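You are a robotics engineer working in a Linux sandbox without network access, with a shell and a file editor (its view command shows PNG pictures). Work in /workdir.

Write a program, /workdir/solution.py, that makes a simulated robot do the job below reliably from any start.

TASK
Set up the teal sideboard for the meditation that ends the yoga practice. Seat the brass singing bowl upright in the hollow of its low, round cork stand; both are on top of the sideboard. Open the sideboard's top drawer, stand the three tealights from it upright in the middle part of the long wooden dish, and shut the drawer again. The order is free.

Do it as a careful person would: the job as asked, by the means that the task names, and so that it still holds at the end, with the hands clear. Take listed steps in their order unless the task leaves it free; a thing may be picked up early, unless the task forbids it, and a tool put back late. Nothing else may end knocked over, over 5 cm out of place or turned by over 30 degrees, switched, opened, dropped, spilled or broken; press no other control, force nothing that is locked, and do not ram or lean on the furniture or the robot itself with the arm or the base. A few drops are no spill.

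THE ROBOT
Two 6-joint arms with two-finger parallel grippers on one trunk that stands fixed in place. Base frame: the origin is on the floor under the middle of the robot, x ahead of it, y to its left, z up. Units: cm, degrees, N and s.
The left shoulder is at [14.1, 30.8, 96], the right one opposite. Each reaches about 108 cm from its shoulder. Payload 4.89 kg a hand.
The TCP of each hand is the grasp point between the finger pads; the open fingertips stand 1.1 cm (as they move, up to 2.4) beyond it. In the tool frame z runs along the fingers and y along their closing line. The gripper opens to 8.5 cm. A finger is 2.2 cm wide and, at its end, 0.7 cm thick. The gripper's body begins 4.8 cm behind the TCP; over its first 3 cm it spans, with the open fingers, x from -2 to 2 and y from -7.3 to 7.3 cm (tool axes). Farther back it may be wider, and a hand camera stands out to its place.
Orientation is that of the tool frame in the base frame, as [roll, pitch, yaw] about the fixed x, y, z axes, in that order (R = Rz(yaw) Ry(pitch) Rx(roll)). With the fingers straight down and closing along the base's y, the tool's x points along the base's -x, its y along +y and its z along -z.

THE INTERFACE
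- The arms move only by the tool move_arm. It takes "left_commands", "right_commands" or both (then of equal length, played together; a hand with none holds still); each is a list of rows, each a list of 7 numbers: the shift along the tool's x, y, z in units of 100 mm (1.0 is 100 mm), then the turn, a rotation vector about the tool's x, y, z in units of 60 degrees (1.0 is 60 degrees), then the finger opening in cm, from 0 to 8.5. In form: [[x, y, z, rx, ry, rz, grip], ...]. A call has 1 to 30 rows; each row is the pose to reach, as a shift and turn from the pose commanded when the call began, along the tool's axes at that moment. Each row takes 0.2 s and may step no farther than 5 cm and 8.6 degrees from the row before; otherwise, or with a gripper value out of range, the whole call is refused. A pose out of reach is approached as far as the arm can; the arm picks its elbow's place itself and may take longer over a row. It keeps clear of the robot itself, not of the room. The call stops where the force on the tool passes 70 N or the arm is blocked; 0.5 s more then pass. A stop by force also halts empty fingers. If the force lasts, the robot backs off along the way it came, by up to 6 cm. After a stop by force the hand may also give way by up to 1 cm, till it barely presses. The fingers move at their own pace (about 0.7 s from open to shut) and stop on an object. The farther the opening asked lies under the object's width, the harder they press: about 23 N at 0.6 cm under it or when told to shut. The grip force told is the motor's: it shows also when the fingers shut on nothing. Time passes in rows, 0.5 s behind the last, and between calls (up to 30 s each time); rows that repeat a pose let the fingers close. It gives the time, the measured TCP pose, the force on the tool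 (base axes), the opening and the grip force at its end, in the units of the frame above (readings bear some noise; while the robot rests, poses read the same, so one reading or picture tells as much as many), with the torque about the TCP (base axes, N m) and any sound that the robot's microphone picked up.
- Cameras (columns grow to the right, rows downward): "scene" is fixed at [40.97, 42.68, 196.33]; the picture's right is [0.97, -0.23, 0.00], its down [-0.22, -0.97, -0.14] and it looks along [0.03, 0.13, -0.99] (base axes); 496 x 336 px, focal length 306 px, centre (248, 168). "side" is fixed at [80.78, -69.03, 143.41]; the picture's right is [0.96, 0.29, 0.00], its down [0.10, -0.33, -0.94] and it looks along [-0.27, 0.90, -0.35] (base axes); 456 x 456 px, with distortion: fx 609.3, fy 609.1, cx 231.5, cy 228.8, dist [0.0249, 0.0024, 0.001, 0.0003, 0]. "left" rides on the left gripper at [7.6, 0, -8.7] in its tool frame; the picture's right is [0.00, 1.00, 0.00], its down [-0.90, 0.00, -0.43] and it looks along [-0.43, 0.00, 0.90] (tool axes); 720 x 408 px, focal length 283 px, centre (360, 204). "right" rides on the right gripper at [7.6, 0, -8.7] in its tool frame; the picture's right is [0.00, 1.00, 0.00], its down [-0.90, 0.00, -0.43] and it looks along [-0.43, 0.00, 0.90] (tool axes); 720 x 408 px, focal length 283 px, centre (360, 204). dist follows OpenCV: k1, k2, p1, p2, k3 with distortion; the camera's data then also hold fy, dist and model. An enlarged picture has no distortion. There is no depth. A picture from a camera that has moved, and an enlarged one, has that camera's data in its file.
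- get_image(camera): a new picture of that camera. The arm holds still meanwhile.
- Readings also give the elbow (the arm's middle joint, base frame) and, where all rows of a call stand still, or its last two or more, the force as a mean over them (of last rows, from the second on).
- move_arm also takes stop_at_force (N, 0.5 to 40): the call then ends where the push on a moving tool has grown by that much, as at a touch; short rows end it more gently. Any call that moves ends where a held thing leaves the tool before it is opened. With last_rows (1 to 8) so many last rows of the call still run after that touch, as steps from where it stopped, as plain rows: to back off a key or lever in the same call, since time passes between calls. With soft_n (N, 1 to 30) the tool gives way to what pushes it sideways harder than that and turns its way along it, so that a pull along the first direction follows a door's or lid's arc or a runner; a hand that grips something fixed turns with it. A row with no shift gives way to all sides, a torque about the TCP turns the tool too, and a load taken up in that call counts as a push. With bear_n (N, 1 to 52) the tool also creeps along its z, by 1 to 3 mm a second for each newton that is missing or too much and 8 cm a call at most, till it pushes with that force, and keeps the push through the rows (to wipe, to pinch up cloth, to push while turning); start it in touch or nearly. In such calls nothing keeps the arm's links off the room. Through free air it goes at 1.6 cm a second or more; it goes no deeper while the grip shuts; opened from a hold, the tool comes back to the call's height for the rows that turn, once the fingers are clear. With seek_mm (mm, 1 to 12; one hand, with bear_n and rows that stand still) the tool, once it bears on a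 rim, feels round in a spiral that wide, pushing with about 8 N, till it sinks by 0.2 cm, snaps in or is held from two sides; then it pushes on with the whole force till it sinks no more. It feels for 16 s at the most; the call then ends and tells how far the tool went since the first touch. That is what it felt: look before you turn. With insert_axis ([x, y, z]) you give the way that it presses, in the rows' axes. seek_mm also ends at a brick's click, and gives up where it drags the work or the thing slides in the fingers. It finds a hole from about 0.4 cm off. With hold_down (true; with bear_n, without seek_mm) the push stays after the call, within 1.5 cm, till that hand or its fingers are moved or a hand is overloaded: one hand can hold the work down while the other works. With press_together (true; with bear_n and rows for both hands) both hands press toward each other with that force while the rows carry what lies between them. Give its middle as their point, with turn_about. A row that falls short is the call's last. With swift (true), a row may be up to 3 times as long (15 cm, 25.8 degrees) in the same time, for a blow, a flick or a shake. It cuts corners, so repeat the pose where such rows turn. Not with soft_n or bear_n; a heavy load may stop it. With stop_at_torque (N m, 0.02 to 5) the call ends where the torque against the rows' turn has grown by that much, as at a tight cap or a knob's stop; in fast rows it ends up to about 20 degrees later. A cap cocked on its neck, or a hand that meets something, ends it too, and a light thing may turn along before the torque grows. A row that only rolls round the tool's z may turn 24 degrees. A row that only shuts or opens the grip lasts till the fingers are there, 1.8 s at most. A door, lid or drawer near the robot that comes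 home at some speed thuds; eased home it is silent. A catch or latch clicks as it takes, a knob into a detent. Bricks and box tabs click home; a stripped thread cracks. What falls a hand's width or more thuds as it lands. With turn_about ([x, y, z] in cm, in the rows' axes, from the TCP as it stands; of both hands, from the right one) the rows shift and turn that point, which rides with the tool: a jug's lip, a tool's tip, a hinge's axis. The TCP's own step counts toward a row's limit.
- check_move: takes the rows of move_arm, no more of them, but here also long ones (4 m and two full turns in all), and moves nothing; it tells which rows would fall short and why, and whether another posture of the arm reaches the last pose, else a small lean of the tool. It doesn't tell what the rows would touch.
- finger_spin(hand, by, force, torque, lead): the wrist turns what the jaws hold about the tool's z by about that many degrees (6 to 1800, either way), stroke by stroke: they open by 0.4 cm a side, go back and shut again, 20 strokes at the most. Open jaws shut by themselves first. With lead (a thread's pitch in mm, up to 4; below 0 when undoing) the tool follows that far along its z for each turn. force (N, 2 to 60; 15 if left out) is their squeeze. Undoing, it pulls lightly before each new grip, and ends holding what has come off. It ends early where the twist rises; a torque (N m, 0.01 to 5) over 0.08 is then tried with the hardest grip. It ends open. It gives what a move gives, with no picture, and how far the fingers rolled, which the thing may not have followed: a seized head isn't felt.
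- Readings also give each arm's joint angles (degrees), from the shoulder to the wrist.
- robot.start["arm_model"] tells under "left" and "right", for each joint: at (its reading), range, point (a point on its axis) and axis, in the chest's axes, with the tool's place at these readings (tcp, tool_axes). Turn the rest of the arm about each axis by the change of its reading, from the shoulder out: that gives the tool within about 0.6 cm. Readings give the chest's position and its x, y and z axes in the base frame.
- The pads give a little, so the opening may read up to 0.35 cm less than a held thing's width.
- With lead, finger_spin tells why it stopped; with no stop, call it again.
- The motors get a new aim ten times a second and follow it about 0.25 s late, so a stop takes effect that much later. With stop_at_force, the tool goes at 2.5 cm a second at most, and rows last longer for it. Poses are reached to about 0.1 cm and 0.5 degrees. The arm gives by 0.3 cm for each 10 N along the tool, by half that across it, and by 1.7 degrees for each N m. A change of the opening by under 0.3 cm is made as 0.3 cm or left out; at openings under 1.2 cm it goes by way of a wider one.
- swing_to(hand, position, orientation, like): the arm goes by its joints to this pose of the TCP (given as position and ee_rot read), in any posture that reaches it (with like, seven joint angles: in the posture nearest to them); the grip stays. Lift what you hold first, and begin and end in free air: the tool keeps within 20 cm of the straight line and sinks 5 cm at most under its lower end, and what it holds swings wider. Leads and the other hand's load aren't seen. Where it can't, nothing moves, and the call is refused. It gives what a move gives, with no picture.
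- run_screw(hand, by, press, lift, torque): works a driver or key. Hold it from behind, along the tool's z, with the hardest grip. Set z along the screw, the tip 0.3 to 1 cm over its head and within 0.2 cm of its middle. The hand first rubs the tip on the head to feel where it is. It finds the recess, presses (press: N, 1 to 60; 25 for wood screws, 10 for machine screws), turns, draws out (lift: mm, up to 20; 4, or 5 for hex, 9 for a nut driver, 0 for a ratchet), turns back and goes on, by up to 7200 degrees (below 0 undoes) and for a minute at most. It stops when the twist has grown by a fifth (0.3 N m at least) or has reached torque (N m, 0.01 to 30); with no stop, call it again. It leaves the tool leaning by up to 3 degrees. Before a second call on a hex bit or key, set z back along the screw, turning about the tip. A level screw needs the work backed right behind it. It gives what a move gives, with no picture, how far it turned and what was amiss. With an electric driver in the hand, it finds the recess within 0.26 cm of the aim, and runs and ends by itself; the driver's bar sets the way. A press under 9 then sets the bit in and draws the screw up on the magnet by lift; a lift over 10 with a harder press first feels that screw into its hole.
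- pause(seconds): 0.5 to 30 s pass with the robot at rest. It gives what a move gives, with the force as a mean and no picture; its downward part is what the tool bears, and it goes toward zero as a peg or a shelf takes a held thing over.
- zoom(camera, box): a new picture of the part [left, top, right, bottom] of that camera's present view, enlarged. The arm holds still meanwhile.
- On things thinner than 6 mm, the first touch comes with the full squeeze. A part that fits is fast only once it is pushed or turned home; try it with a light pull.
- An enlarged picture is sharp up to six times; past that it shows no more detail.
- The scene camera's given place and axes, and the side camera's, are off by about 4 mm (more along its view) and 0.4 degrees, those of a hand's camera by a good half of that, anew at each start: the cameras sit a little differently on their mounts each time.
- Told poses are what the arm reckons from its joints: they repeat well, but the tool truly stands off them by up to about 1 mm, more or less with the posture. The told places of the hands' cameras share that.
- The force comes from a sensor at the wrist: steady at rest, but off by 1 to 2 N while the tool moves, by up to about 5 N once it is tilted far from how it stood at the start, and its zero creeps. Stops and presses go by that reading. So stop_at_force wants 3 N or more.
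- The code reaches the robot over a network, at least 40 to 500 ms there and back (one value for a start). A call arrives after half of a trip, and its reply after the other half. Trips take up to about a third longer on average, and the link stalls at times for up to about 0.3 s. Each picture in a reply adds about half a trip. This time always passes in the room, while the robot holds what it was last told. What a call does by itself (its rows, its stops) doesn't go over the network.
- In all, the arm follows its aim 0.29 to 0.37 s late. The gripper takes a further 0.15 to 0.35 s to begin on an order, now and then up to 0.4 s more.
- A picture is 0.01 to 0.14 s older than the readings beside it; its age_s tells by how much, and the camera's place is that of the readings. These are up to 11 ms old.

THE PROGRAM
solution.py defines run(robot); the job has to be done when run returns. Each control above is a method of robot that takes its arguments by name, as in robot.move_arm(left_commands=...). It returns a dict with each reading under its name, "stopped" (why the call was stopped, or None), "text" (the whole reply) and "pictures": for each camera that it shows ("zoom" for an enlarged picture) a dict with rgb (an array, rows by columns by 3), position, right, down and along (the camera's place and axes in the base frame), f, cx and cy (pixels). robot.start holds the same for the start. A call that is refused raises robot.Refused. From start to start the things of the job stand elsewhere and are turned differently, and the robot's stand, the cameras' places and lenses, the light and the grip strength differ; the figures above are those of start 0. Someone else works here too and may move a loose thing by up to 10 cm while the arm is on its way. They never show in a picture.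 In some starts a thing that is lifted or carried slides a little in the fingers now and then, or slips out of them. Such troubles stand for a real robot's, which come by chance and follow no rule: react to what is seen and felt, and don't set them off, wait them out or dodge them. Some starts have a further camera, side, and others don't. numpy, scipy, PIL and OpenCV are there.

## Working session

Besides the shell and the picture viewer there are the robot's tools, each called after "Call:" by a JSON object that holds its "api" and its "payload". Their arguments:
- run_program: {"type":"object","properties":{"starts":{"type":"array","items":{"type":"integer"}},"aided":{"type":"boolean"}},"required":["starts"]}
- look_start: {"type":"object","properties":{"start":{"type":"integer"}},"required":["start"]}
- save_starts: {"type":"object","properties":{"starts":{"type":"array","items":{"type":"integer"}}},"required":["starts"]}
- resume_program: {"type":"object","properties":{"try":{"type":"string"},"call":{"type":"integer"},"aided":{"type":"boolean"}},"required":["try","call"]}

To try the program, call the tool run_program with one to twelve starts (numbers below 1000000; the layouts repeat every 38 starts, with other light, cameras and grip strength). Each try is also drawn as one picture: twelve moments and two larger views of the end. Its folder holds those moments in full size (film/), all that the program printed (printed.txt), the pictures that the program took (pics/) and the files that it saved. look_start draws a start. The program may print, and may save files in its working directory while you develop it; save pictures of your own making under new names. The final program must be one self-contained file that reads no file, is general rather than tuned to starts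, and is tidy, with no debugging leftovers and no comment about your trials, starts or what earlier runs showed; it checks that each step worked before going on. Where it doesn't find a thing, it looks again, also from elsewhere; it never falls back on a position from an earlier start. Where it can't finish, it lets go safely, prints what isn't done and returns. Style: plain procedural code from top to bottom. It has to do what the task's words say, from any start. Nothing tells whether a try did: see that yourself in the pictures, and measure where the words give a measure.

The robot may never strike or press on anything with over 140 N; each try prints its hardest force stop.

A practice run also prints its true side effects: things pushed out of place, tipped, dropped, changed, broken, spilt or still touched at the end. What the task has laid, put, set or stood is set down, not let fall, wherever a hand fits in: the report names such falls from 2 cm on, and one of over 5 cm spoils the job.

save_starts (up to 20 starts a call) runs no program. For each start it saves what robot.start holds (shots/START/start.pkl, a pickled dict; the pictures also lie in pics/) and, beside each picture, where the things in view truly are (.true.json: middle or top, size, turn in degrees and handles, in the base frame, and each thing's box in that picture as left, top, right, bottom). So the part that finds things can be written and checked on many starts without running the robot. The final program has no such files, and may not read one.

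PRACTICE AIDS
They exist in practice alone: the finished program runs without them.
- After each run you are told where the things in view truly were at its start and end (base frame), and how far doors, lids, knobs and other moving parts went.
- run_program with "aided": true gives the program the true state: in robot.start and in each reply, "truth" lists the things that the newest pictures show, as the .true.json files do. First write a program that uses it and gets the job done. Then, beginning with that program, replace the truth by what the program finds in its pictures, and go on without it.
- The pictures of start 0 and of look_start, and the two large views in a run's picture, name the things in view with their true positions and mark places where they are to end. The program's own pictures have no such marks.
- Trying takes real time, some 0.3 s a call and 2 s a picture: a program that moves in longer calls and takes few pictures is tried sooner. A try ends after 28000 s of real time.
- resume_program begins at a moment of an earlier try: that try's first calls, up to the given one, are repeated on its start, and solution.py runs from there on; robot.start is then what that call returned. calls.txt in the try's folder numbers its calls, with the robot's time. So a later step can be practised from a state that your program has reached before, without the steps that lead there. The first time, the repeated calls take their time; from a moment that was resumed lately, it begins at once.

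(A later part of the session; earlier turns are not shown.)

```bash
cd /workdir; cat src/e_task.py
```

```text
# ---------------------------------------------------------------- the drawer

def drawer_hand(job):
    """The hand that can draw the knob all the way without folding its arm against the trunk."""
    wrist = spot(job, -DRAWER_TRAVEL - 15, 0, 0)
    return min(HANDS, key=lambda hand: abs(gap(job["arms"][hand]["base"], wrist) - 50))


def knob_pose(job, back=0.0):
    """The grasp of the knob, swung about the knob's axis as far as keeps the wrist off the other arm's shoulder."""
    hand, inward, drawn = drawer_hand(job), toward(job["yaw"]), spot(job, -DRAWER_TRAVEL - 0.5, 0, KNOB_Z)
    for swing in range(0, 35, 5):
        pose = turned(pose_at(drawn, job["yaw"], 38), (swing if hand == "right" else -swing) * inward, drawn)
        if gap(backed(pose, 8 + job["arms"][hand]["tool"]), job["arms"][other_hand(hand)]["base"]) > 27.5:
            break
    return backed(shifted(pose, (DRAWER_TRAVEL - job["opened"]) * inward), back)


def look_into_drawer(robot, job, hand, depth, tilt):
    travel(robot, job, hand, pose_at(spot(job, depth, 0, CARRY_Z), job["yaw"], tilt), 8.5, CARRY_Z)
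    view = look(robot, job, hand)
    job["opened"] = find_opening(view, job) or job["opened"]
    return view


def locate_knob(robot, job):
    hand = work_with(robot, job, drawer_hand(job))
    guess = job["knob"]
    for side, breadth in ((0, 8), (15, 25), (-15, 25)):
        travel(robot, job, hand, pose_at(spot(job, -20, side, CROSSING_Z), job["yaw"], 35), 8.5)
        knob = find_knob(look(robot, job, hand), job, guess, (breadth, 4))
        if knob is not None:
            job["knob"] = knob
            travel(robot, job, hand, knob_pose(job, 8), KNOB_OPENING)
            knob = find_knob(look(robot, job, hand), job, knob, (2, 2))
        job["knob"] = guess if knob is None else knob
        if knob is not None:
            return
    raise Setback("the top drawer's knob is not to be seen")


def look_at_knob(robot, job, hand):
    """Notes how far the drawer stands open, by its knob or else from above. The knob's way also tells the sideboard's yaw."""
    knob = find_knob(look(robot, job, hand), job, spot(job, -job["opened"], 0, KNOB_Z), (3, 4))
    if knob is None:
        look_into_drawer(robot, job, hand, -12, -25)
        travel(robot, job, hand, knob_pose(job, 8), KNOB_OPENING)
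        return
    if depth_of(job, knob) < -0.8 * DRAWER_TRAVEL:
        job["yaw"] += wrapped(bearing(job["knob"] - knob) - job["yaw"])
    job["opened"] = -depth_of(job, knob)


def slide_drawer(robot, job, opened):
    """Takes the knob, eases the drawer out or home until it meets its stop, and sees where it stands."""
    hand = work_with(robot, job, drawer_hand(job))
    if np.linalg.norm(where(job, hand)[:3] - knob_pose(job, 8)[:3]) > 3:
        travel(robot, job, hand, knob_pose(job, 8), KNOB_OPENING)
        look_at_knob(robot, job, hand)
    move(robot, job, hand, knob_pose(job, 4), KNOB_OPENING)
    move(robot, job, hand, knob_pose(job), pace=0.4, stop_at_force=6)
    if abs(grip(robot, job, hand, 0.0) - 2 * KNOB_RADIUS) < 0.5:
        begin, way = where(job, hand), opened - job["opened"]
        pull = -np.sign(way) * toward(job["yaw"])
        try:
            if move(robot, job, hand, shifted(begin, max(abs(way) - 1.5, 0) * pull), pace=1.1, stop_at_force=20, soft_n=4):
                move(robot, job, hand, shifted(where(job, hand), 3 * pull), pace=0.08, stop_at_force=8)
        finally:
            job["opened"] += depth_of(job, begin) - depth_of(job, where(job, hand))
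    grip(robot, job, hand, KNOB_OPENING)
    move(robot, job, hand, backed(where(job, hand), 8), pace=2)
    look_at_knob(robot, job, hand)
    if abs(job["opened"] - opened) > (1.5 if opened else 0.5):
        raise Setback(f"the drawer stands {job['opened']:.1f} cm open")


def open_drawer(robot, job):
    slide_drawer(robot, job, DRAWER_TRAVEL)


def shut_drawer(robot, job):
    slide_drawer(robot, job, 0.0)


# ---------------------------------------------------------------- the tealights

def dish_axes(job):
    return toward(job["dish"][3]), toward(job["dish"][3] + 90)


def dish_point(job, along, across=0.0):
    """The middle of the top of a tealight that stands in the dish."""
    return at_height(job["dish"][:3] + np.array([along, across]) @ dish_axes(job), DISH_FLOOR_Z + LIGHT_HEIGHT)


def in_slot(job, place):
    """Whether a tealight in the dish stands where one was set down."""
    return any(abs(place[0] - slot) < 1.3 for slot in job["slots"]) and abs(place[1]) < 0.9


def stood_places(job):
    return [place for place in job["in dish"] if in_slot(job, place)]


def look_into_dish(robot, job, hand, view, expected):
    """Notes the tealights in the dish, along and across it. Looks again from elsewhere where fewer show than expected."""
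    job["in dish"] = []
    for side in (None, side_of(job, job["dish"])):
        view = locate(robot, job, hand, "dish", view if side is None else overview(robot, job, hand, side))
        lights = find_lights(view, dish_point(job, 0), dish_axes(job), (14, 2.5))
        if len(lights) > len(job["in dish"]):
            job["in dish"] = [dish_axes(job) @ (light - job["dish"][:3]) for light in lights]
        if len(job["in dish"]) >= expected:
            return


def drawer_plane(job, height):
    """The middle, the axes and the half sizes of a level plane at a height over the drawer's floor."""
    return spot(job, 17.5 - job["opened"], 0, DRAWER_FLOOR_Z + height), level_axes(job), (12, DRAWER_HALF_WIDTH - 1)


def loose_lights(robot, job, hand):
    """Tealights that are still to be stood: those astray in the dish, else those in the drawer, else any on the top."""
    lights = [dish_point(job, *place) for place in job["in dish"] if not in_slot(job, place)]
    for depth, tilt in ((-12, -25), (-18, 15)):
        if not lights:
            view = look_into_drawer(robot, job, hand, depth, tilt)
            lights = find_lights(view, *drawer_plane(job, LIGHT_HEIGHT))
    for side in (5, 20):
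        if not lights:
            view, middle = overview(robot, job, hand, side), spot(job, 17, 10, TOP_Z + LIGHT_HEIGHT)
            lights = find_lights(view, middle, level_axes(job), (16, 27), count=10, least=0.75, finest=1.2)
            lights = [light for light in lights if distances(light, [dish_block(job["dish"])]) > 0]
    return lights


def light_pose(light, heading, tilt):
    """The grasp of a tealight, given by the middle of its top, with the fingertips just off the ground."""
    along = tool_axes(pose_at(light, heading, tilt))[:, 2]
    tip_height = 0.25 + 1.1 * abs(np.sin(np.radians(tilt)))
    tip = light + (1.1 - LIGHT_HEIGHT) * UP + along * (1.1 - tip_height) / -along[2]
    return pose_at(tip - fingertip(2 * LIGHT_RADIUS) * along, heading, tilt)


def holding_pose(point, heading, tilt, offset):
    """The pose that has a point of the tool frame at a given place."""
    pose = pose_at(point, heading, tilt)
    return shifted(pose, -tool_axes(pose) @ offset)


def slot_pose(job, hand, along, tilt, offset):
    """The pose that stands a held tealight in the dish, fingers closing along it, and the lean that its reach asks for."""
    point, options = dish_point(job, along), []
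    for turn in (90, -90):
        pose = holding_pose(point, job["dish"][3] + turn, tilt, offset)
        lean = lean_for(job, hand, shifted(pose, 2 * UP), 0.6)
        pose = turned(pose, lean, point - LIGHT_HEIGHT * UP)
        twist = abs(posture(job, hand, pose)[2])
        options.append((np.linalg.norm(lean) + (twist / 200 if twist < 165 else 90), pose))
    return min(options, key=lambda option: option[0])[::-1]


def free_slot(job):
    """The place along the dish's middle part that is farthest from the tealights already stood."""
    stood = [place[0] for place in stood_places(job)]
    return max(np.linspace(-DISH_MIDDLE, DISH_MIDDLE, 61), key=lambda along: min([abs(along - other) for other in stood], default=0))


def best_grasp(job, hand, light, others, tilts):
    """The roomiest grasp of a tealight that keeps it in the camera's sight, and how much room that leaves."""
    points = np.vstack([hand_points(LIGHT_OPENING), np.linspace(0.2, 0.9, 8)[:, None] * CAMERA])
    blocks, best = room_blocks(job, others), (-np.inf, -np.inf, None)
    for heading, tilt in product(np.arange(0, 360, 10) + job["yaw"], tilts):
        pose = light_pose(light, heading, tilt)
        if reachable(job, hand, pose, 1.0):
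            room = clearance(pose, points, blocks)
            score = min(room, 1.0) - abs(tilt) / 200 - abs(posture(job, hand, pose)[2]) / 2000
            if score > best[0]:
                best = (score, room, pose)
    return best[1:]


def light_near(robot, job, hand, light, tolerance):
    """Looks afresh at a tealight, which has to be near its known place. Gives its place and the view."""
    view = look(robot, job, hand)
    seen = find_lights(view, light, level_axes(job), (1.5, 1.5), 1)
    if not seen or gap(seen[0], light) > tolerance:
        raise Setback("the tealight is not where it was")
    return seen[0], view


def drawing_stances(job, hand, point, blocks):
    """The best headings, tilts and rolls at which the shut fingertips reach a point in the drawer, with their merits."""
    points, stances = hand_points(0.0), []
    for heading, tilt, roll in product(np.arange(0, 360, 10) + job["yaw"], (-45, -35, -25, -10, 0, 25, 35, 45), (-40, -25, -15, 0, 15, 25, 40)):
        pose = touch_pose(point, heading, tilt, roll)
        if np.hypot(tilt, roll) > 20 and reachable(job, hand, pose, 0.8):
            room = arm_clearance(job, hand, pose, points, blocks)
            if room > -0.2:
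                stances.append((min(room, 1.2) - abs(np.hypot(tilt, roll) - 35) / 100 - abs(roll) / 100, (heading, tilt, roll)))
    return sorted(stances, reverse=True)


def roomy_places(job, z):
    """Places in the open drawer at which the hand has room for a grasp."""
    return [spot(job, depth - job["opened"], side, z) for depth in (11, 13, 15, 17) for side in (-6, -3, 0, 3, 6)]


def draw_light(robot, job, hand, light, others, places):
    """Draws a tealight over the drawer's floor toward the best of some places."""
    way, points, blocks = np.linspace(0.3, 1, 6)[:, None], hand_points(0.0), room_blocks(job, others)
    point = light + 0.4 * toward(bearing(np.mean(places, axis=0) - light))
    best = (-np.inf, None, None)
    for (merit, stance), place, share in product(drawing_stances(job, hand, point, blocks), places, (1.0, 0.5)):
        shift = share * (place - light)
        crowding = max([0.0] + [5 - np.linalg.norm(light + way * shift - other, axis=1).min() for other in others])
        merit -= crowding + abs(gap(place, light) - 4) / 8 + (1 - share) * 0.8
        if merit > best[0]:
            poses = np.linspace(touch_pose(point, *stance), touch_pose(point + shift, *stance), 3)
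            rooms = [min(arm_clearance(job, hand, pose, points, blocks), 1.0) for pose in poses]
            merit -= rooms[0] - min(rooms)
            if merit > best[0] and min(rooms) > -0.2 and passable(job, hand, poses):
                best = (merit, poses[0], shift)
    _, pose, shift = best
    if pose is None:
        raise Setback("there is no room for the hand at the tealight")
    travel(robot, job, hand, shifted(pose, 11 * UP), 0.0, CARRY_Z)
    drag(robot, job, hand, pose, shift)


def tip_rolled_light(robot, job, hand):
    """Tips a tealight that a fall has left on its rim in the drawer onto one of its faces. False where there is none."""
    rolled = find_rolled_light(look_into_drawer(robot, job, hand, -12, -25), *drawer_plane(job, 0))
    if rolled is None:
        return False
    light, axis = rolled
    inward = np.mean(roomy_places(job, light[2]), axis=0) - light
    draw_light(robot, job, hand, light, [], [light + np.copysign(4, inward @ axis) * axis])
    return True


def pinch_light(robot, job, hand):
    if grip(robot, job, hand, LIGHT_SQUEEZE) < LIGHT_HELD:
        raise Setback("the fingers missed the tealight")
    job["held"], job["back"] = "light", where(job, hand)


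def take_light(robot, job, hand, light, pose):
    """Picks a tealight up. Gives the middle of its top in the tool frame, and whether it is upright."""
    travel(robot, job, hand, shifted(pose, 10 * UP), LIGHT_OPENING, CARRY_Z)
    move(robot, job, hand, shifted(pose, 3.5 * UP), pace=0.6, stop_at_force=5)
    light, _ = light_near(robot, job, hand, light, 1.0)
    pose = light_pose(light, pose[3], pose[4])
    move(robot, job, hand, shifted(pose, 2.5 * UP), stop_at_force=5)
    if not move(robot, job, hand, pose, pace=0.25, stop_at_force=4) and where(job, hand)[2] > pose[2] + 0.5:
        raise Setback("the hand met something on its way to the tealight")
    seen, view = light_near(robot, job, hand, light, 0.5)
    upright = shows_wick(robot, hand, view, seen)
    pinch_light(robot, job, hand)
    rise(robot, job, hand, CARRY_Z)
    return tool_axes(pose).T @ (light - job["back"][:3]), upright


def turning_place(job, hand):
    """A place on the runner past an end of the dish, and a heading, at which the hand has room to lean both ways."""
    points, blocks = hand_points(LIGHT_OPENING), dish_blocks(job["dish"]) + bowl_blocks(job)
    for along, end, turn in product((20, 22, 24, 26), (-1, 1), (90, -90)):
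        light, heading = spot(job, 3.2, side_of(job, job["dish"]) + end * along, TOP_Z + LIGHT_HEIGHT), job["yaw"] + turn
        poses = [light_pose(light, heading, tilt) for tilt in QUARTER_TURN]
        if passable(job, hand, poses) and all(clearance(pose, points, blocks) > 1.2 for pose in poses):
            return light, heading
    raise Setback("there is no room to turn the tealight over")


def lay_light(robot, job, hand, pose):
    """Sets the held tealight down at a pose. The open fingers stay round it, so that it cannot roll away."""
    job["back"] = pose
    move(robot, job, hand, shifted(pose, 1.5 * UP), pace=1.0, stop_at_force=5)
    if not set_down(robot, job, hand, pose[2] - 0.7) or not holding(job, hand):
        raise Setback("the tealight does not come down on the top")
    grip(robot, job, hand, LIGHT_OPENING)
    job["held"] = None
    move(robot, job, hand, shifted(pose, 0.8 * UP))


def turn_light_over(robot, job, hand, tilt, offset):
    """Turns the held tealight over on the top, first onto its rim and then onto its base. Gives its place and a grasp of it."""
    light, heading = turning_place(job, hand)
    travel(robot, job, hand, shifted(holding_pose(light, heading, tilt, offset), 4 * UP), height=CARRY_Z)
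    lay_light(robot, job, hand, holding_pose(light, heading, tilt, offset))
    flat, on_rim = (at_height(light, TOP_Z + height) for height in (LIGHT_HEIGHT / 2, LIGHT_RADIUS))
    for middles, aside in (((flat, on_rim), -0.63), ((on_rim, flat), 0.63)):
        offset = np.array([aside, 0, fingertip(2 * LIGHT_RADIUS) - 0.42])
        before, after = (holding_pose(middle, heading, lean, offset) for middle, lean in zip(middles, QUARTER_TURN))
< truncated lines 297-307 >
... """Brings the held tealight down on the dish's floor; False where the dish had moved or something else was felt."""
    travel(robot, job, hand, leaned(job, hand, at_height(slot_pose(job, hand, 0, tilt, offset)[0], CROSSING_Z)), height=CARRY_Z)
    locate(robot, job, hand, "dish", look(robot, job, hand))
    goal, _ = slot_pose(job, hand, free_slot(job), tilt, offset)
    travel(robot, job, hand, leaned(job, hand, shifted(goal, 6 * UP)), height=CARRY_Z)
    if not move(robot, job, hand, shifted(goal, 2 * UP), pace=0.5, stop_at_force=4):
        return False
    seen = find_on_top(look(robot, job, hand), job, "dish")
    if seen is None or np.any(np.abs(dish_axes(job) @ (seen - job["dish"])[:3]) > (1.5, 0.6)):
        return False
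    return set_down(robot, job, hand, goal[2] - 0.7) and where(job, hand)[2] < goal[2] + 1.4


def stand_one_light(robot, job, hand):
    """Carries a tealight to the dish or, where none can be grasped, draws one clear of the drawer's walls."""
    lights = loose_lights(robot, job, hand)
    if not lights:
        raise Setback("no further tealight is to be seen")
    leans = {tilt: slot_pose(job, hand, free_slot(job), tilt, UP)[1] for tilt in range(-15, 16, 5)}
    tilts = [tilt for tilt, lean in leans.items() if lean < min(leans.values()) + 2]
    stood = [dish_point(job, *place) for place in stood_places(job)]
    others = [stood + [other for other in lights if other is not light] for light in lights]
    grasps = [best_grasp(job, hand, light, near, tilts) for light, near in zip(lights, others)]
    choice = int(np.argmax([room for room, _ in grasps]))
    light, (room, pose) = lights[choice], grasps[choice]
    awkward, job["tried"] = job["tried"] is not None and gap(job["tried"], light) < 1, light
    if light[2] < TOP_Z and (room < 0.5 or awkward):
        job["tried"] = None
        return draw_light(robot, job, hand, light, others[choice], roomy_places(job, light[2]))
    if room < -0.2:
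        raise Setback("there is no room for the hand at the tealight")
    offset, upright = take_light(robot, job, hand, light, pose)
    if light[2] < TOP_Z:
        move(robot, job, hand, pose_at(spot(job, -8, 0, CARRY_Z), slot_pose(job, hand, 0, pose[4], offset)[0][3], pose[4]))
    if not upright:
        offset, upright = take_light(robot, job, hand, *turn_light_over(robot, job, hand, pose[4], offset))
    if not upright:
        raise Setback("the tealight is still upside down")
    for _ in range(3):
        if lower_into_dish(robot, job, hand, pose[4], offset):
            job["slots"].append(free_slot(job))
            release(robot, job, hand)
            return look_into_dish(robot, job, hand, look(robot, job, hand), len(stood) + 1)
        if not holding(job, hand):
            raise Setback("the tealight has left the fingers")
    raise Setback("the tealight does not come down in the dish")


def stand_lights(robot, job):
    hand = work_with(robot, job, nearest_hand(job, spot(job, -12, 0, 0), job["dish"]))
    look_into_dish(robot, job, hand, overview(robot, job, hand, side_of(job, job["dish"])), len(stood_places(job)))
    for _ in range(12):
        if len(stood_places(job)) < 3:
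            if job["opened"] < DRAWER_TRAVEL - 2.5:
                open_drawer(robot, job)
            work_with(robot, job, hand)
            if not (job["dropped"] and tip_rolled_light(robot, job, hand)):
                stand_one_light(robot, job, hand)


# ---------------------------------------------------------------- the bowl

def rim_pose(bowl, heading, tilt):
    """The grasp of the bowl's wall, given the state of its rim."""
    axes = tool_axes(pose_at(bowl[:3], heading, tilt))
    return pose_at(placed(BOWL_WALL_RADIUS * axes[:, 1] - 1.7 * UP, bowl) - 0.53 * axes[:, 2], heading, tilt)


def seat_of(job):
    """The state of the seated bowl's rim."""
    return np.array([*job["stand"][:2], SEAT_Z + BOWL_HEIGHT, 0, 0, 0])


def beside_stand(job):
    """The state of the bowl's rim at a place from which the hand's camera sees all of the stand."""
    return at_height(shifted(seat_of(job), 16 * toward(job["yaw"] + 100)), TOP_Z + BOWL_HEIGHT)


def far_stance(job, hand, poses_at, opening, blocks):
    """A heading and tilt that lean the hand away from the mirror and suit all of a step's poses."""
    points = hand_points(opening)
    for turn, tilt in sorted(product(range(-50, 51, 5), range(-20, -46, -5)), key=lambda s: abs(s[0]) / 2 + abs(s[1] + 30)):
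        heading = job["yaw"] + 145 + turn
        poses = poses_at(heading, tilt)
        if passable(job, hand, poses) and all(clearance(pose, points, blocks) > 1.0 for pose in poses):
            return heading, tilt
    raise Setback("the place is out of reach")


def stand_shift(job):
    return -max(depth_of(job, job["stand"]) - job["free depth"], 0) * toward(job["yaw"])


def stand_poses(job, heading, tilt):
    """From where the hand sees the stand, where it touches it, and where it leaves it."""
    touch = touch_pose(job["stand"][:3] - toward(job["yaw"]), heading, tilt)
    return [pose_at(at_height(job["stand"][:3] + 8 * toward(heading), CROSSING_Z), heading, tilt),
            touch, at_height(touch, CROSSING_Z), shifted(touch, stand_shift(job))]


def ready_stand(robot, job, hand):
    """The mirror's frame hangs too low for the seated bowl, so a stand close under it is drawn out a little."""
    for _ in range(5):
        stance = far_stance(job, hand, lambda heading, tilt: stand_poses(job, heading, tilt), 0.0,
                            furniture_blocks(job) + dish_blocks(job["dish"]) + bowl_blocks(job))
        travel(robot, job, hand, stand_poses(job, *stance)[0], 8.5)
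        confirm(robot, job, hand, "stand", 4.0)
        job["free depth"] = max(job["free depth"], depth_of(job, job["stand"]) - STAND_LEEWAY)
        if depth_of(job, job["stand"]) < job["free depth"] + 0.35:
            return
        drag(robot, job, hand, stand_poses(job, *stance)[1], stand_shift(job))
        job["stand"] = shifted(job["stand"], stand_shift(job))
    raise Setback("the stand stays under the mirror's frame")


def bowl_tilt(job):
    return np.hypot(*job["bowl"][4:])


def take_bowl(robot, job, hand):
    """Pinches the bowl's wall and draws it from under the mirror's frame. Gives the way from the TCP to the middle of its rim."""
    job["bowl"][4:] = 0
    heading, tilt = far_stance(job, hand, lambda heading, tilt: [rim_pose(shifted(rim, lift * UP), heading, tilt)
                                                                 for rim in (job["bowl"], seat_of(job)) for lift in (0, BOWL_LIFT + 0.5)],
                               BOWL_OPENING, furniture_blocks(job) + dish_blocks(job["dish"]))
    travel(robot, job, hand, shifted(rim_pose(job["bowl"], heading, tilt), 9 * UP), BOWL_OPENING)
    for height, tolerance in ((4.5, 3.0), (0.0, 1.0)):
        confirm(robot, job, hand, "bowl", tolerance)
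        job["bowl"][4:] *= bowl_tilt(job) > UPRIGHT
        rim, pose = job["bowl"], rim_pose(job["bowl"], heading, tilt)
        move(robot, job, hand, at_height(pose, where(job, hand)[2]))
        if not move(robot, job, hand, shifted(pose, height * UP), pace=0.4, stop_at_force=4):
            raise Setback("the hand met something on its way to the bowl")
    seen = find_on_top(look(robot, job, hand), job, "bowl")
    if seen is None or gap(seen, rim) > 0.8:
        raise Setback("the bowl is not between the fingers")
    if grip(robot, job, hand, 0.0) < BOWL_HELD:
        raise Setback("the fingers missed the bowl")
    job["held"], job["back"] = "bowl", pose
    way = depth_of(job, rim) - (FREE_DEPTH - 0.75)
    if way > 0 and gap(rim, job["stand"]) > STAND_RADIUS:
        move(robot, job, hand, shifted(pose, 0.3 * UP))
        job["back"] = shifted(pose, -way * toward(job["yaw"]))
        move(robot, job, hand, shifted(job["back"], 0.3 * UP), pace=0.5, stop_at_force=8)
    return rotation_of(rim).inv().apply(rim[:3] - pose[:3])


def carry_bowl(robot, job, hand, goal):
    if not move(robot, job, hand, goal, pace=0.8, stop_at_force=12):
        raise Setback("the bowl met something on its way" if holding(job, hand) else "the bowl has left the fingers")


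def bring_bowl_beside_stand(robot, job, hand, to_rim):
    """Lifts the bowl, brings it upright beside the stand and gives the view that shows the stand in its place."""
    upright = turned(job["back"], [*-job["bowl"][4:], 0], job["back"][:3])
    aside = np.concatenate([beside_stand(job)[:3] - to_rim, upright[3:]])
    for goal in (at_height(where(job, hand), aside[2] + BOWL_LIFT), shifted(aside, BOWL_LIFT * UP)):
        carry_bowl(robot, job, hand, goal)
        if job["now"][hand + "_width"] < BOWL_FIRM:
            raise Setback("the bowl has slid in the fingers")
    if gap(job["bowl"], job["stand"]) < BOWL_RADIUS + STAND_RADIUS - 3:
        job["back"] = aside
    job["bowl"], view = shifted(beside_stand(job), BOWL_LIFT * UP), look(robot, job, hand)
    stand = find_on_top(view, job, "stand")
    if stand is None:
        raise Setback("the stand is not where it was")
    if gap(stand, job["stand"]) > 0.6:
        job["stand"] = stand
    if depth_of(job, job["stand"]) > job["free depth"] + 0.7:
        raise Setback("the stand is too close to the mirror's frame")
    return view


def seating_pose(view, job, hand, to_rim):
    """The pose that has the bowl upright in the hollow, judged by a view of how far it has sagged or slid in the pinch."""
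    pose = where(job, hand)
    guesses = [np.array([*(pose[:3] + to_rim - drop * UP), 0, 0, 0]) for drop in (0.3, 1.8)]
    fits = [fit_outline(view, brassy(view), [shape_of("bowl")], guess, [0.6, 0.6, 1, 0, 1, 1], 25, 0.12) for guess in guesses]
    rim, _, share = max(fits, key=lambda fit: fit[2])
    rim = rim if share > 0.5 else guesses[0]
    middle, seat_middle = (placed(-BOWL_HEIGHT / 2 * UP, state) for state in (rim, seat_of(job)))
    sag = np.array([*tips_of_bowl(view, rim), 0])
    righting = -sag * (1 - HARMLESS_SAG / max(np.linalg.norm(sag), HARMLESS_SAG))
    goal = turned(shifted(pose, seat_middle - middle), righting, seat_middle)
    return turned(goal, lean_for(job, hand, shifted(goal, 2 * UP), 0.2), seat_middle)


def lower_into_stand(robot, job, hand, goal):
    """Lowers the bowl until the stand bears its weight; the hollow centres the two on each other."""
    if not move(robot, job, hand, shifted(goal, 2.0 * UP), pace=0.3, stop_at_force=5):
        raise Setback("the bowl does not come down in the stand")
    hanging = job["now"][hand + "_ft_force"][2]
    set_down(robot, job, hand, goal[2] - 0.8)
    while job["now"][hand + "_ft_force"][2] < hanging + BOWL_WEIGHT + 1.5:
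        pose = where(job, hand)
        if pose[2] < goal[2] - 2.0 or not holding(job, hand):
            raise Setback("the stand does not take the bowl's weight")
        move(robot, job, hand, shifted(pose, -0.25 * UP))


def seat_bowl(robot, job):
    hand = work_with(robot, job, nearest_hand(job, job["bowl"], job["stand"]))
    view = overview(robot, job, hand, OVERVIEW_SIDES[0])
    for name in ("dish", "bowl"):
        locate(robot, job, hand, name, view)
    if gap(job["bowl"], job["stand"]) > BOWL_RADIUS + STAND_RADIUS - 3:
        ready_stand(robot, job, hand)
    to_rim = take_bowl(robot, job, hand)
    view = bring_bowl_beside_stand(robot, job, hand, to_rim)
    over = at_height(seating_pose(view, job, hand, to_rim), where(job, hand)[2])
    carry_bowl(robot, job, hand, shifted(over, -1.5 * toward(job["yaw"])))
    seat, goal = seat_of(job), seating_pose(look(robot, job, hand), job, hand, to_rim)
    lower_into_stand(robot, job, hand, goal)
    release(robot, job, hand)
    rise(robot, job, hand, goal[2] + 9)
    job["bowl"] = seat
    confirm(robot, job, hand, "bowl", 1.5)
    if abs(job["bowl"][2] - seat[2]) > 0.5 or bowl_tilt(job) > UPRIGHT:
        raise Setback("the bowl does not sit upright in the hollow")
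    job["seated"] = True


# ---------------------------------------------------------------- the whole job

def let_go(robot, job):
    """Puts back what the working hand holds, opens it and takes it clear."""
    hand = job["hand"]
    if holding(job, hand):
        try:
            height = CARRY_Z if job["held"] == "light" else job["back"][2] + BOWL_LIFT
            if gap(where(job, hand), job["back"]) > 0.5:
                travel(robot, job, hand, at_height(job["back"], height), height=height)
        except (Setback, robot.Refused):
            pass
        set_down(robot, job, hand, min(where(job, hand)[2], job["back"][2] + 2) - 3.5)
    job["dropped"] = job["dropped"] or (job["held"] == "light" and not holding(job, hand))
    release(robot, job, hand)


def attempt(robot, job, step, tries):
    for _ in range(tries):
        try:
            step(robot, job)
            return True
        except (Setback, robot.Refused) as trouble:
            print(f"Setback: {trouble}.")
        try:
            let_go(robot, job)
        except (Setback, robot.Refused) as trouble:
            print(f"Setback: {trouble}.")
    return False


def inspect(robot, job):
    """A last look over the top, to see that the tealights and the bowl are still where they were put."""
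    hand = work_with(robot, job, nearest_hand(job, job["dish"], job["stand"]))
    view = locate(robot, job, hand, "bowl", overview(robot, job, hand, OVERVIEW_SIDES[0]))
    job["seated"] = job["seated"] and gap(job["bowl"], job["stand"]) < 3.0
    look_into_dish(robot, job, hand, view, 3)


def retire(robot, job):
    for hand in (job["hand"], *HANDS):
        rest(robot, job, hand)


def left_undone(job):
    stood = len(stood_places(job))
    parts = {f"only {stood} of the 3 tealights stand in the dish's middle part": stood >= 3,
             "the top drawer is not shut": job["opened"] <= 0.5,
             "the singing bowl is not seated in its stand": job["seated"]}
    return [words for words, done in parts.items() if not done]


def run(robot):
    job = {"now": robot.start, "arms": {hand: arm_measures(robot.start, hand) for hand in HANDS}, "opening": dict.fromkeys(HANDS, 8.5),
           "hand": "left", "held": None, "dropped": False, "opened": 0.0, "slots": [], "in dish": [], "tried": None,
           "free depth": FREE_DEPTH, "seated": False}
    job["mounts"] = {hand: mount_error(view_of(robot.start["pictures"][hand]), where(job, hand)) for hand in HANDS}
    found = attempt(robot, job, survey, 2) and attempt(robot, job, locate_knob, 2)
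    for _ in range(2):
        if found and left_undone(job):
            if len(stood_places(job)) < 3 and attempt(robot, job, open_drawer, 3):
                attempt(robot, job, stand_lights, 6)
            if job["opened"] > 0.5:
                attempt(robot, job, shut_drawer, 3)
            if not job["seated"]:
                attempt(robot, job, seat_bowl, 5)
            attempt(robot, job, inspect, 2)
    attempt(robot, job, retire, 2)
    for words in left_undone(job):
        print(f"Not done: {words}.")
```

```bash
cd /workdir; ls runs/043_start41020; cat src/x_tilt.py; cat runs/043_start41020/printed.txt | head -50; wc -l runs/043_start41020/trace.txt; tail -90 runs/043_start41020/trace.txt | cut -c1-220
```

```text
calls.txt
film
film.png
log.pkl
pics
printed.txt
solution.py
trace.txt

# ================= the first seating is made crooked on purpose
_lower = lower_into_stand
CROOKED = [True]
def lower_into_stand(robot, job, hand, goal):
    if CROOKED[0]:
        CROOKED[0] = False
        angle = int(abs(robot.start["pictures"]["scene"]["position"][0]) * 1000) % 360
        for a in (angle, angle + 180, angle + 90):
            crooked = turned(goal, 9 * toward(a), placed(-BOWL_HEIGHT / 2 * UP, seat_of(job)))
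            if reachable(job, hand, shifted(crooked, 2 * UP), 0.2): break
        note("## CROOKED", a); goal = crooked
    return _lower(robot, job, hand, goal)
def stood_places(job): return [0, 0, 0]
def look_into_dish(*a): pass
def locate_knob(robot, job, _l=locate_knob): _l(robot, job)
Setback: the bowl does not sit upright in the hollow.
Setback: the bowl does not sit upright in the hollow.
173 runs/043_start41020/trace.txt
55 t 127.2 l 10 [92.84, 0.85, 107.15, 145.0, -30.0, 0.0] uv (23.71, 15.86) F [-0.8, 0.7, 1.4] w 3.52 {} 
56 look confirm/take_bowl
   TIPS [7.7, 0.12] 7.7 outline [8.05, 1.8] true 8
   F bowl [97.03, 6.96, 99.74, 0.0, 7.7, 0.12] ERR ([0.23, -0.44], 95.9, 8)
57 t 128.9 l 4 [92.68, 1.46, 107.27, 145.0, -30.1, -0.1] uv (23.55, 16.47) F [-0.6, 0.5, 1.9] w 3.52 {} 
58 t 132.4 l 14 [92.56, 1.42, 102.14, 145.0, -30.1, -0.1] uv (23.43, 16.43) F [0.2, 0.7, 1.9] w 3.52 {'stop_at_force': 4} 
59 look confirm/take_bowl
   TIPS [7.68, 0.54] 7.7 outline [9.48, 1.17] true 8
   F bowl [97.04, 6.92, 99.64, 0.0, 7.68, 0.54] ERR ([0.24, -0.48], 95.9, 8)
60 t 134.0 l 4 [92.55, 1.34, 102.17, 145.2, -29.8, 0.4] uv (23.42, 16.35) F [0.3, 0.7, 2.2] w 3.52 {} 
61 t 137.3 l 13 [92.69, 1.37, 97.61, 145.0, -30.1, -0.1] uv (23.56, 16.38) F [-0.7, 0.8, 1.2] w 3.52 {'stop_at_force': 4} 
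62 look take_bowl/seat_bowl
   TIPS [7.45, 2.19] 7.8 outline [10.14, 0.98] true 8
   F bowl [97.03, 6.9, 99.69, 0.0, 7.45, 2.19] ERR ([0.23, -0.5], 95.9, 8)
63 t 139.2 l 2 [92.74, 1.34, 97.7, 144.2, -30.0, -0.7] uv (23.61, 16.35) F [1.5, 0.0, 3.8] w 1.0 {} 
64 t 142.4 l 9 [92.77, 1.46, 103.88, 145.0, -29.7, -0.1] uv (23.64, 16.47) F [-0.1, 0.7, -5.3] w 0.84 {'stop_at_force': 12} 
65 t 149.7 l 22 [89.71, 17.4, 103.85, 148.7, -34.7, 7.1] uv (20.58, 32.41) F [-0.5, 0.3, -4.8] w 0.72 {'stop_at_force': 12} 
66 look bring_bowl_beside_stand/seat_bowl
   F stand [96.68, 7.53, 92.5, 0.0, 0.0, 0.0] ERR [0.18, 0.03]
   TIPS [-11.2, -3.27] 11.7 outline [0.05, -0.38] true 12
67 t 157.2 l 22 [91.28, 0.93, 103.9, 145.4, -28.1, 0.5] uv (22.15, 15.94) F [-0.5, 1.2, -4.3] w 0.68 {'stop_at_force': 12} 
68 look seat_bowl/attempt
   TIPS [-5.54, 0.63] 5.6 outline [-1.82, -0.3] true 5
69 t 161.8 l 18 [93.67, 1.16, 99.73, 144.2, -27.3, -1.9] uv (24.54, 16.17) F [-0.4, 0.7, -4.5] w 0.68 {'stop_at_force': 5} 
70 t 163.4 l 20 [93.6, 1.18, 99.45, 144.1, -27.2, -2.5] uv (24.47, 16.19) F [-0.7, 1.2, -4.0] w 0.68 {'stop_at_force': 3.5} stopped in row 5 (left hand): the force on the tool changed by as much as was asked; the command
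71 t 164.9 l 4 [93.65, 1.21, 99.41, 144.1, -26.8, -2.7] uv (24.52, 16.22) F [-1.4, 0.5, -0.7] w 0.68 {} 
72 t 166.4 l 4 [93.62, 1.16, 99.23, 143.8, -27.0, -3.1] uv (24.49, 16.17) F [-2.1, 0.0, 3.2] w 0.68 {} 
73 t 167.9 l 4 [93.56, 1.18, 99.06, 143.9, -27.0, -2.9] uv (24.43, 16.19) F [-3.7, -0.5, 4.6] w 0.68 {} 
74 t 170.4 l 2 [93.5, 1.23, 99.02, 143.6, -27.1, -3.7] uv (24.37, 16.24) F [-0.6, 0.7, 1.3] w 3.52 {} 
75 t 172.2 l 5 [93.67, 1.27, 100.74, 143.9, -27.1, -2.1] uv (24.54, 16.28) F [-0.5, 0.5, 1.2] w 3.56 {} 
76 t 173.8 l 5 [93.64, 1.24, 104.02, 143.9, -27.1, -2.1] uv (24.51, 16.25) F [-1.0, 0.7, 1.2] w 3.56 {} 
77 t 175.6 l 5 [93.67, 1.26, 106.65, 143.9, -27.1, -2.1] uv (24.54, 16.27) F [-1.0, 0.7, 1.0] w 3.56 {} 
78 look confirm/seat_bowl
   TIPS [-1.2, -14.64] 14.7 outline [-1.06, -13.7] true 15
   F bowl [96.04, 7.79, 99.9, 0.0, -1.2, -14.64] ERR ([-0.96, 0.29], 96.1, 15)
## Setback: the bowl does not sit upright in the hollow.
79 t 178.7 l 11 [65.18, 1.18, 106.72, 143.9, -27.2, -2.1] uv (-3.95, 16.19) F [-0.2, 0.5, 1.6] w 3.52 {} 
80 t 182.4 l 15 [67.22, 3.08, 118.4, 72.0, -4.6, -0.8] uv (-1.91, 18.09) F [0.1, 0.4, 0.5] w 8.53 {} 
81 t 186.1 l 15 [69.09, 5.0, 129.97, 0.1, 18.1, -0.0] uv (-0.04, 20.01) F [-0.6, 0.3, 0.5] w 8.53 {} 
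82 look overview/seat_bowl
   F dish [84.94, -8.01, 95.55, -1.82, 0.0, 0.0] ERR [-0.04, -0.42, -0.82]
   TIPS [-1.7, -14.13] 14.2 outline [-4.23, -5.22] true 15
   F bowl [96.33, 7.38, 100.48, 0.0, -1.7, -14.13] ERR ([-0.67, -0.12], 96.1, 15)
83 t 190.3 l 16 [67.08, 3.27, 119.11, 72.5, -6.0, -0.1] uv (-2.05, 18.28) F [0.2, -0.4, 0.8] w 3.56 {} 
84 t 194.2 l 16 [65.13, 1.58, 108.22, 145.2, -29.8, 0.0] uv (-4.0, 16.59) F [0.0, 0.6, 1.1] w 3.56 {} 
85 t 196.9 l 10 [91.89, 1.47, 108.23, 145.0, -30.0, 0.0] uv (22.76, 16.48) F [-0.7, 0.1, 1.4] w 3.56 {} 
86 look confirm/take_bowl
   TIPS [-1.25, -14.44] 14.5 outline [-1.09, -14.76] true 15
   F bowl [96.04, 7.76, 99.88, 0.0, -1.25, -14.44] ERR ([-0.96, 0.26], 96.1, 15)
87 t 198.6 l 4 [92.13, 1.9, 108.29, 145.1, -30.1, 0.0] uv (23.0, 16.91) F [-0.7, 0.4, 1.5] w 3.56 {} 
88 t 202.7 l 17 [92.2, 1.85, 102.27, 144.6, -30.0, 0.0] uv (23.07, 16.86) F [0.0, 1.1, 1.6] w 3.56 {'stop_at_force': 4} 
89 look confirm/take_bowl
   TIPS [-1.45, -15.0] 15.1 outline [0.02, -15.94] true 15
   F bowl [96.0, 7.67, 99.78, 0.0, -1.45, -15.0] ERR ([-1.0, 0.17], 96.1, 15)
90 t 204.3 l 4 [92.19, 1.85, 102.29, 145.1, -30.0, 0.0] uv (23.06, 16.86) F [0.2, 0.8, 1.7] w 3.56 {} 
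91 t 207.6 l 13 [92.18, 1.75, 97.64, 145.1, -30.0, 0.0] uv (23.05, 16.76) F [-0.4, 0.9, 2.2] w 3.56 {'stop_at_force': 4} 
92 look take_bowl/seat_bowl
   TIPS [-3.28, -16.01] 16.3 outline [-2.3, -17.22] true 15
   F bowl [95.98, 7.71, 99.7, 0.0, -3.28, -16.01] ERR ([-1.02, 0.21], 96.1, 15)
93 t 209.5 l 2 [92.23, 1.86, 98.04, 144.6, -30.2, -1.0] uv (23.1, 16.87) F [0.9, 2.8, 7.4] w 0.84 {} 
94 t 212.6 l 9 [92.18, 1.77, 103.57, 145.2, -30.1, 0.2] uv (23.05, 16.78) F [-0.9, 1.0, -5.3] w 0.72 {'stop_at_force': 12} 
95 t 219.6 l 21 [89.95, 17.45, 104.03, 147.7, -16.5, 7.5] uv (20.82, 32.46) F [-0.1, -0.2, -5.1] w 0.72 {'stop_at_force': 12} 
96 look bring_bowl_beside_stand/seat_bowl
   F stand [96.6, 7.44, 92.5, 0.0, 0.0, 0.0] ERR [0.1, 0.04]
   TIPS [-7.48, 5.88] 9.5 outline [-1.98, 0.4] true 10
97 t 227.0 l 22 [90.97, 1.29, 104.05, 145.7, -19.0, 0.2] uv (21.84, 16.3) F [-0.2, 0.6, -4.7] w 0.72 {'stop_at_force': 12} 
98 look seat_bowl/attempt
   TIPS [-4.93, 0.66] 5.0 outline [-2.34, -2.69] true 4
99 t 231.0 l 15 [92.84, 1.6, 100.44, 145.2, -18.2, -1.3] uv (23.71, 16.61) F [-0.1, 0.3, -4.9] w 0.56 {'stop_at_force': 5} 
100 t 233.9 l 20 [92.88, 1.55, 99.12, 145.1, -18.2, -1.6] uv (23.75, 16.56) F [-0.5, 0.5, -4.9] w 0.56 {'stop_at_force': 3.5} stopped in row 12 (left hand): the force on the tool changed by as much as was asked; the comm
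101 t 235.4 l 4 [92.83, 1.62, 99.01, 145.1, -18.3, -2.0] uv (23.7, 16.63) F [-1.6, -0.1, -2.5] w 0.56 {} 
102 t 236.9 l 4 [92.85, 1.56, 98.89, 145.1, -18.4, -2.2] uv (23.72, 16.57) F [-2.2, -0.5, 0.6] w 0.6 {} 
103 t 238.4 l 4 [92.87, 1.62, 98.52, 145.3, -18.2, -1.5] uv (23.74, 16.63) F [-0.4, -0.3, -2.9] w 0.56 {} 
104 t 239.9 l 4 [92.83, 1.59, 98.44, 145.0, -18.2, -2.0] uv (23.7, 16.6) F [0.9, -1.0, 2.8] w 0.56 {} 
105 t 241.4 l 4 [92.77, 1.61, 98.38, 144.8, -18.2, -2.4] uv (23.64, 16.62) F [1.6, -0.8, 6.6] w 0.56 {} 
106 t 244.4 l 2 [92.76, 1.59, 98.38, 144.5, -17.9, -2.9] uv (23.63, 16.6) F [0.2, 0.6, 1.2] w 3.48 {} 
107 t 246.1 l 5 [92.91, 1.69, 99.93, 145.5, -18.1, -1.4] uv (23.78, 16.7) F [-0.4, 0.0, 1.0] w 3.48 {} 
108 t 247.8 l 5 [92.84, 1.7, 103.99, 145.2, -22.1, -2.1] uv (23.71, 16.71) F [-0.3, 0.7, 1.2] w 3.48 {} 
109 t 249.6 l 5 [92.86, 1.65, 107.44, 145.1, -23.9, -2.4] uv (23.73, 16.66) F [-0.2, 1.2, 1.3] w 3.48 {} 
110 look confirm/seat_bowl
   TIPS [1.27, -2.55] 2.9 outline [0.81, -1.15] true 2
   F bowl [97.0, 7.72, 99.64, 0.0, 1.27, -2.55] ERR ([0.0, 0.02], 95.7, 2)
111 t 252.7 l 11 [65.11, 1.76, 111.85, 145.0, -24.2, -2.8] uv (-4.02, 16.77) F [0.7, 0.7, 1.2] w 3.48 {} 
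112 t 258.6 l 26 [49.25, 67.06, 124.81, -0.3, -0.3, -0.1] uv (-19.88, 82.07) F [0.2, -0.2, 0.5] w 3.48 {} 
113 t 263.8 r 22 [69.14, 5.0, 129.99, -0.6, 20.3, 2.0] uv (0.01, 20.01) F [-0.8, -0.8, 0.9] w 8.53 {} 
114 look overview/inspect
   TIPS [1.29, -0.73] 1.5 outline [1.36, -0.74] true 2
   F bowl [97.26, 7.51, 99.25, 0.0, 1.29, -0.73] ERR ([0.26, -0.19], 95.7, 2)
115 t 265.6 r 5 [65.12, 4.99, 130.03, -0.6, 20.4, 2.0] uv (-4.01, 20.0) F [-0.1, -1.5, 0.6] w 8.53 {} 
116 t 270.8 r 22 [48.93, -66.93, 125.05, 0.1, 0.1, -0.1] uv (-20.2, -51.92) F [-0.6, -0.7, 0.0] w 8.53 {} 
```

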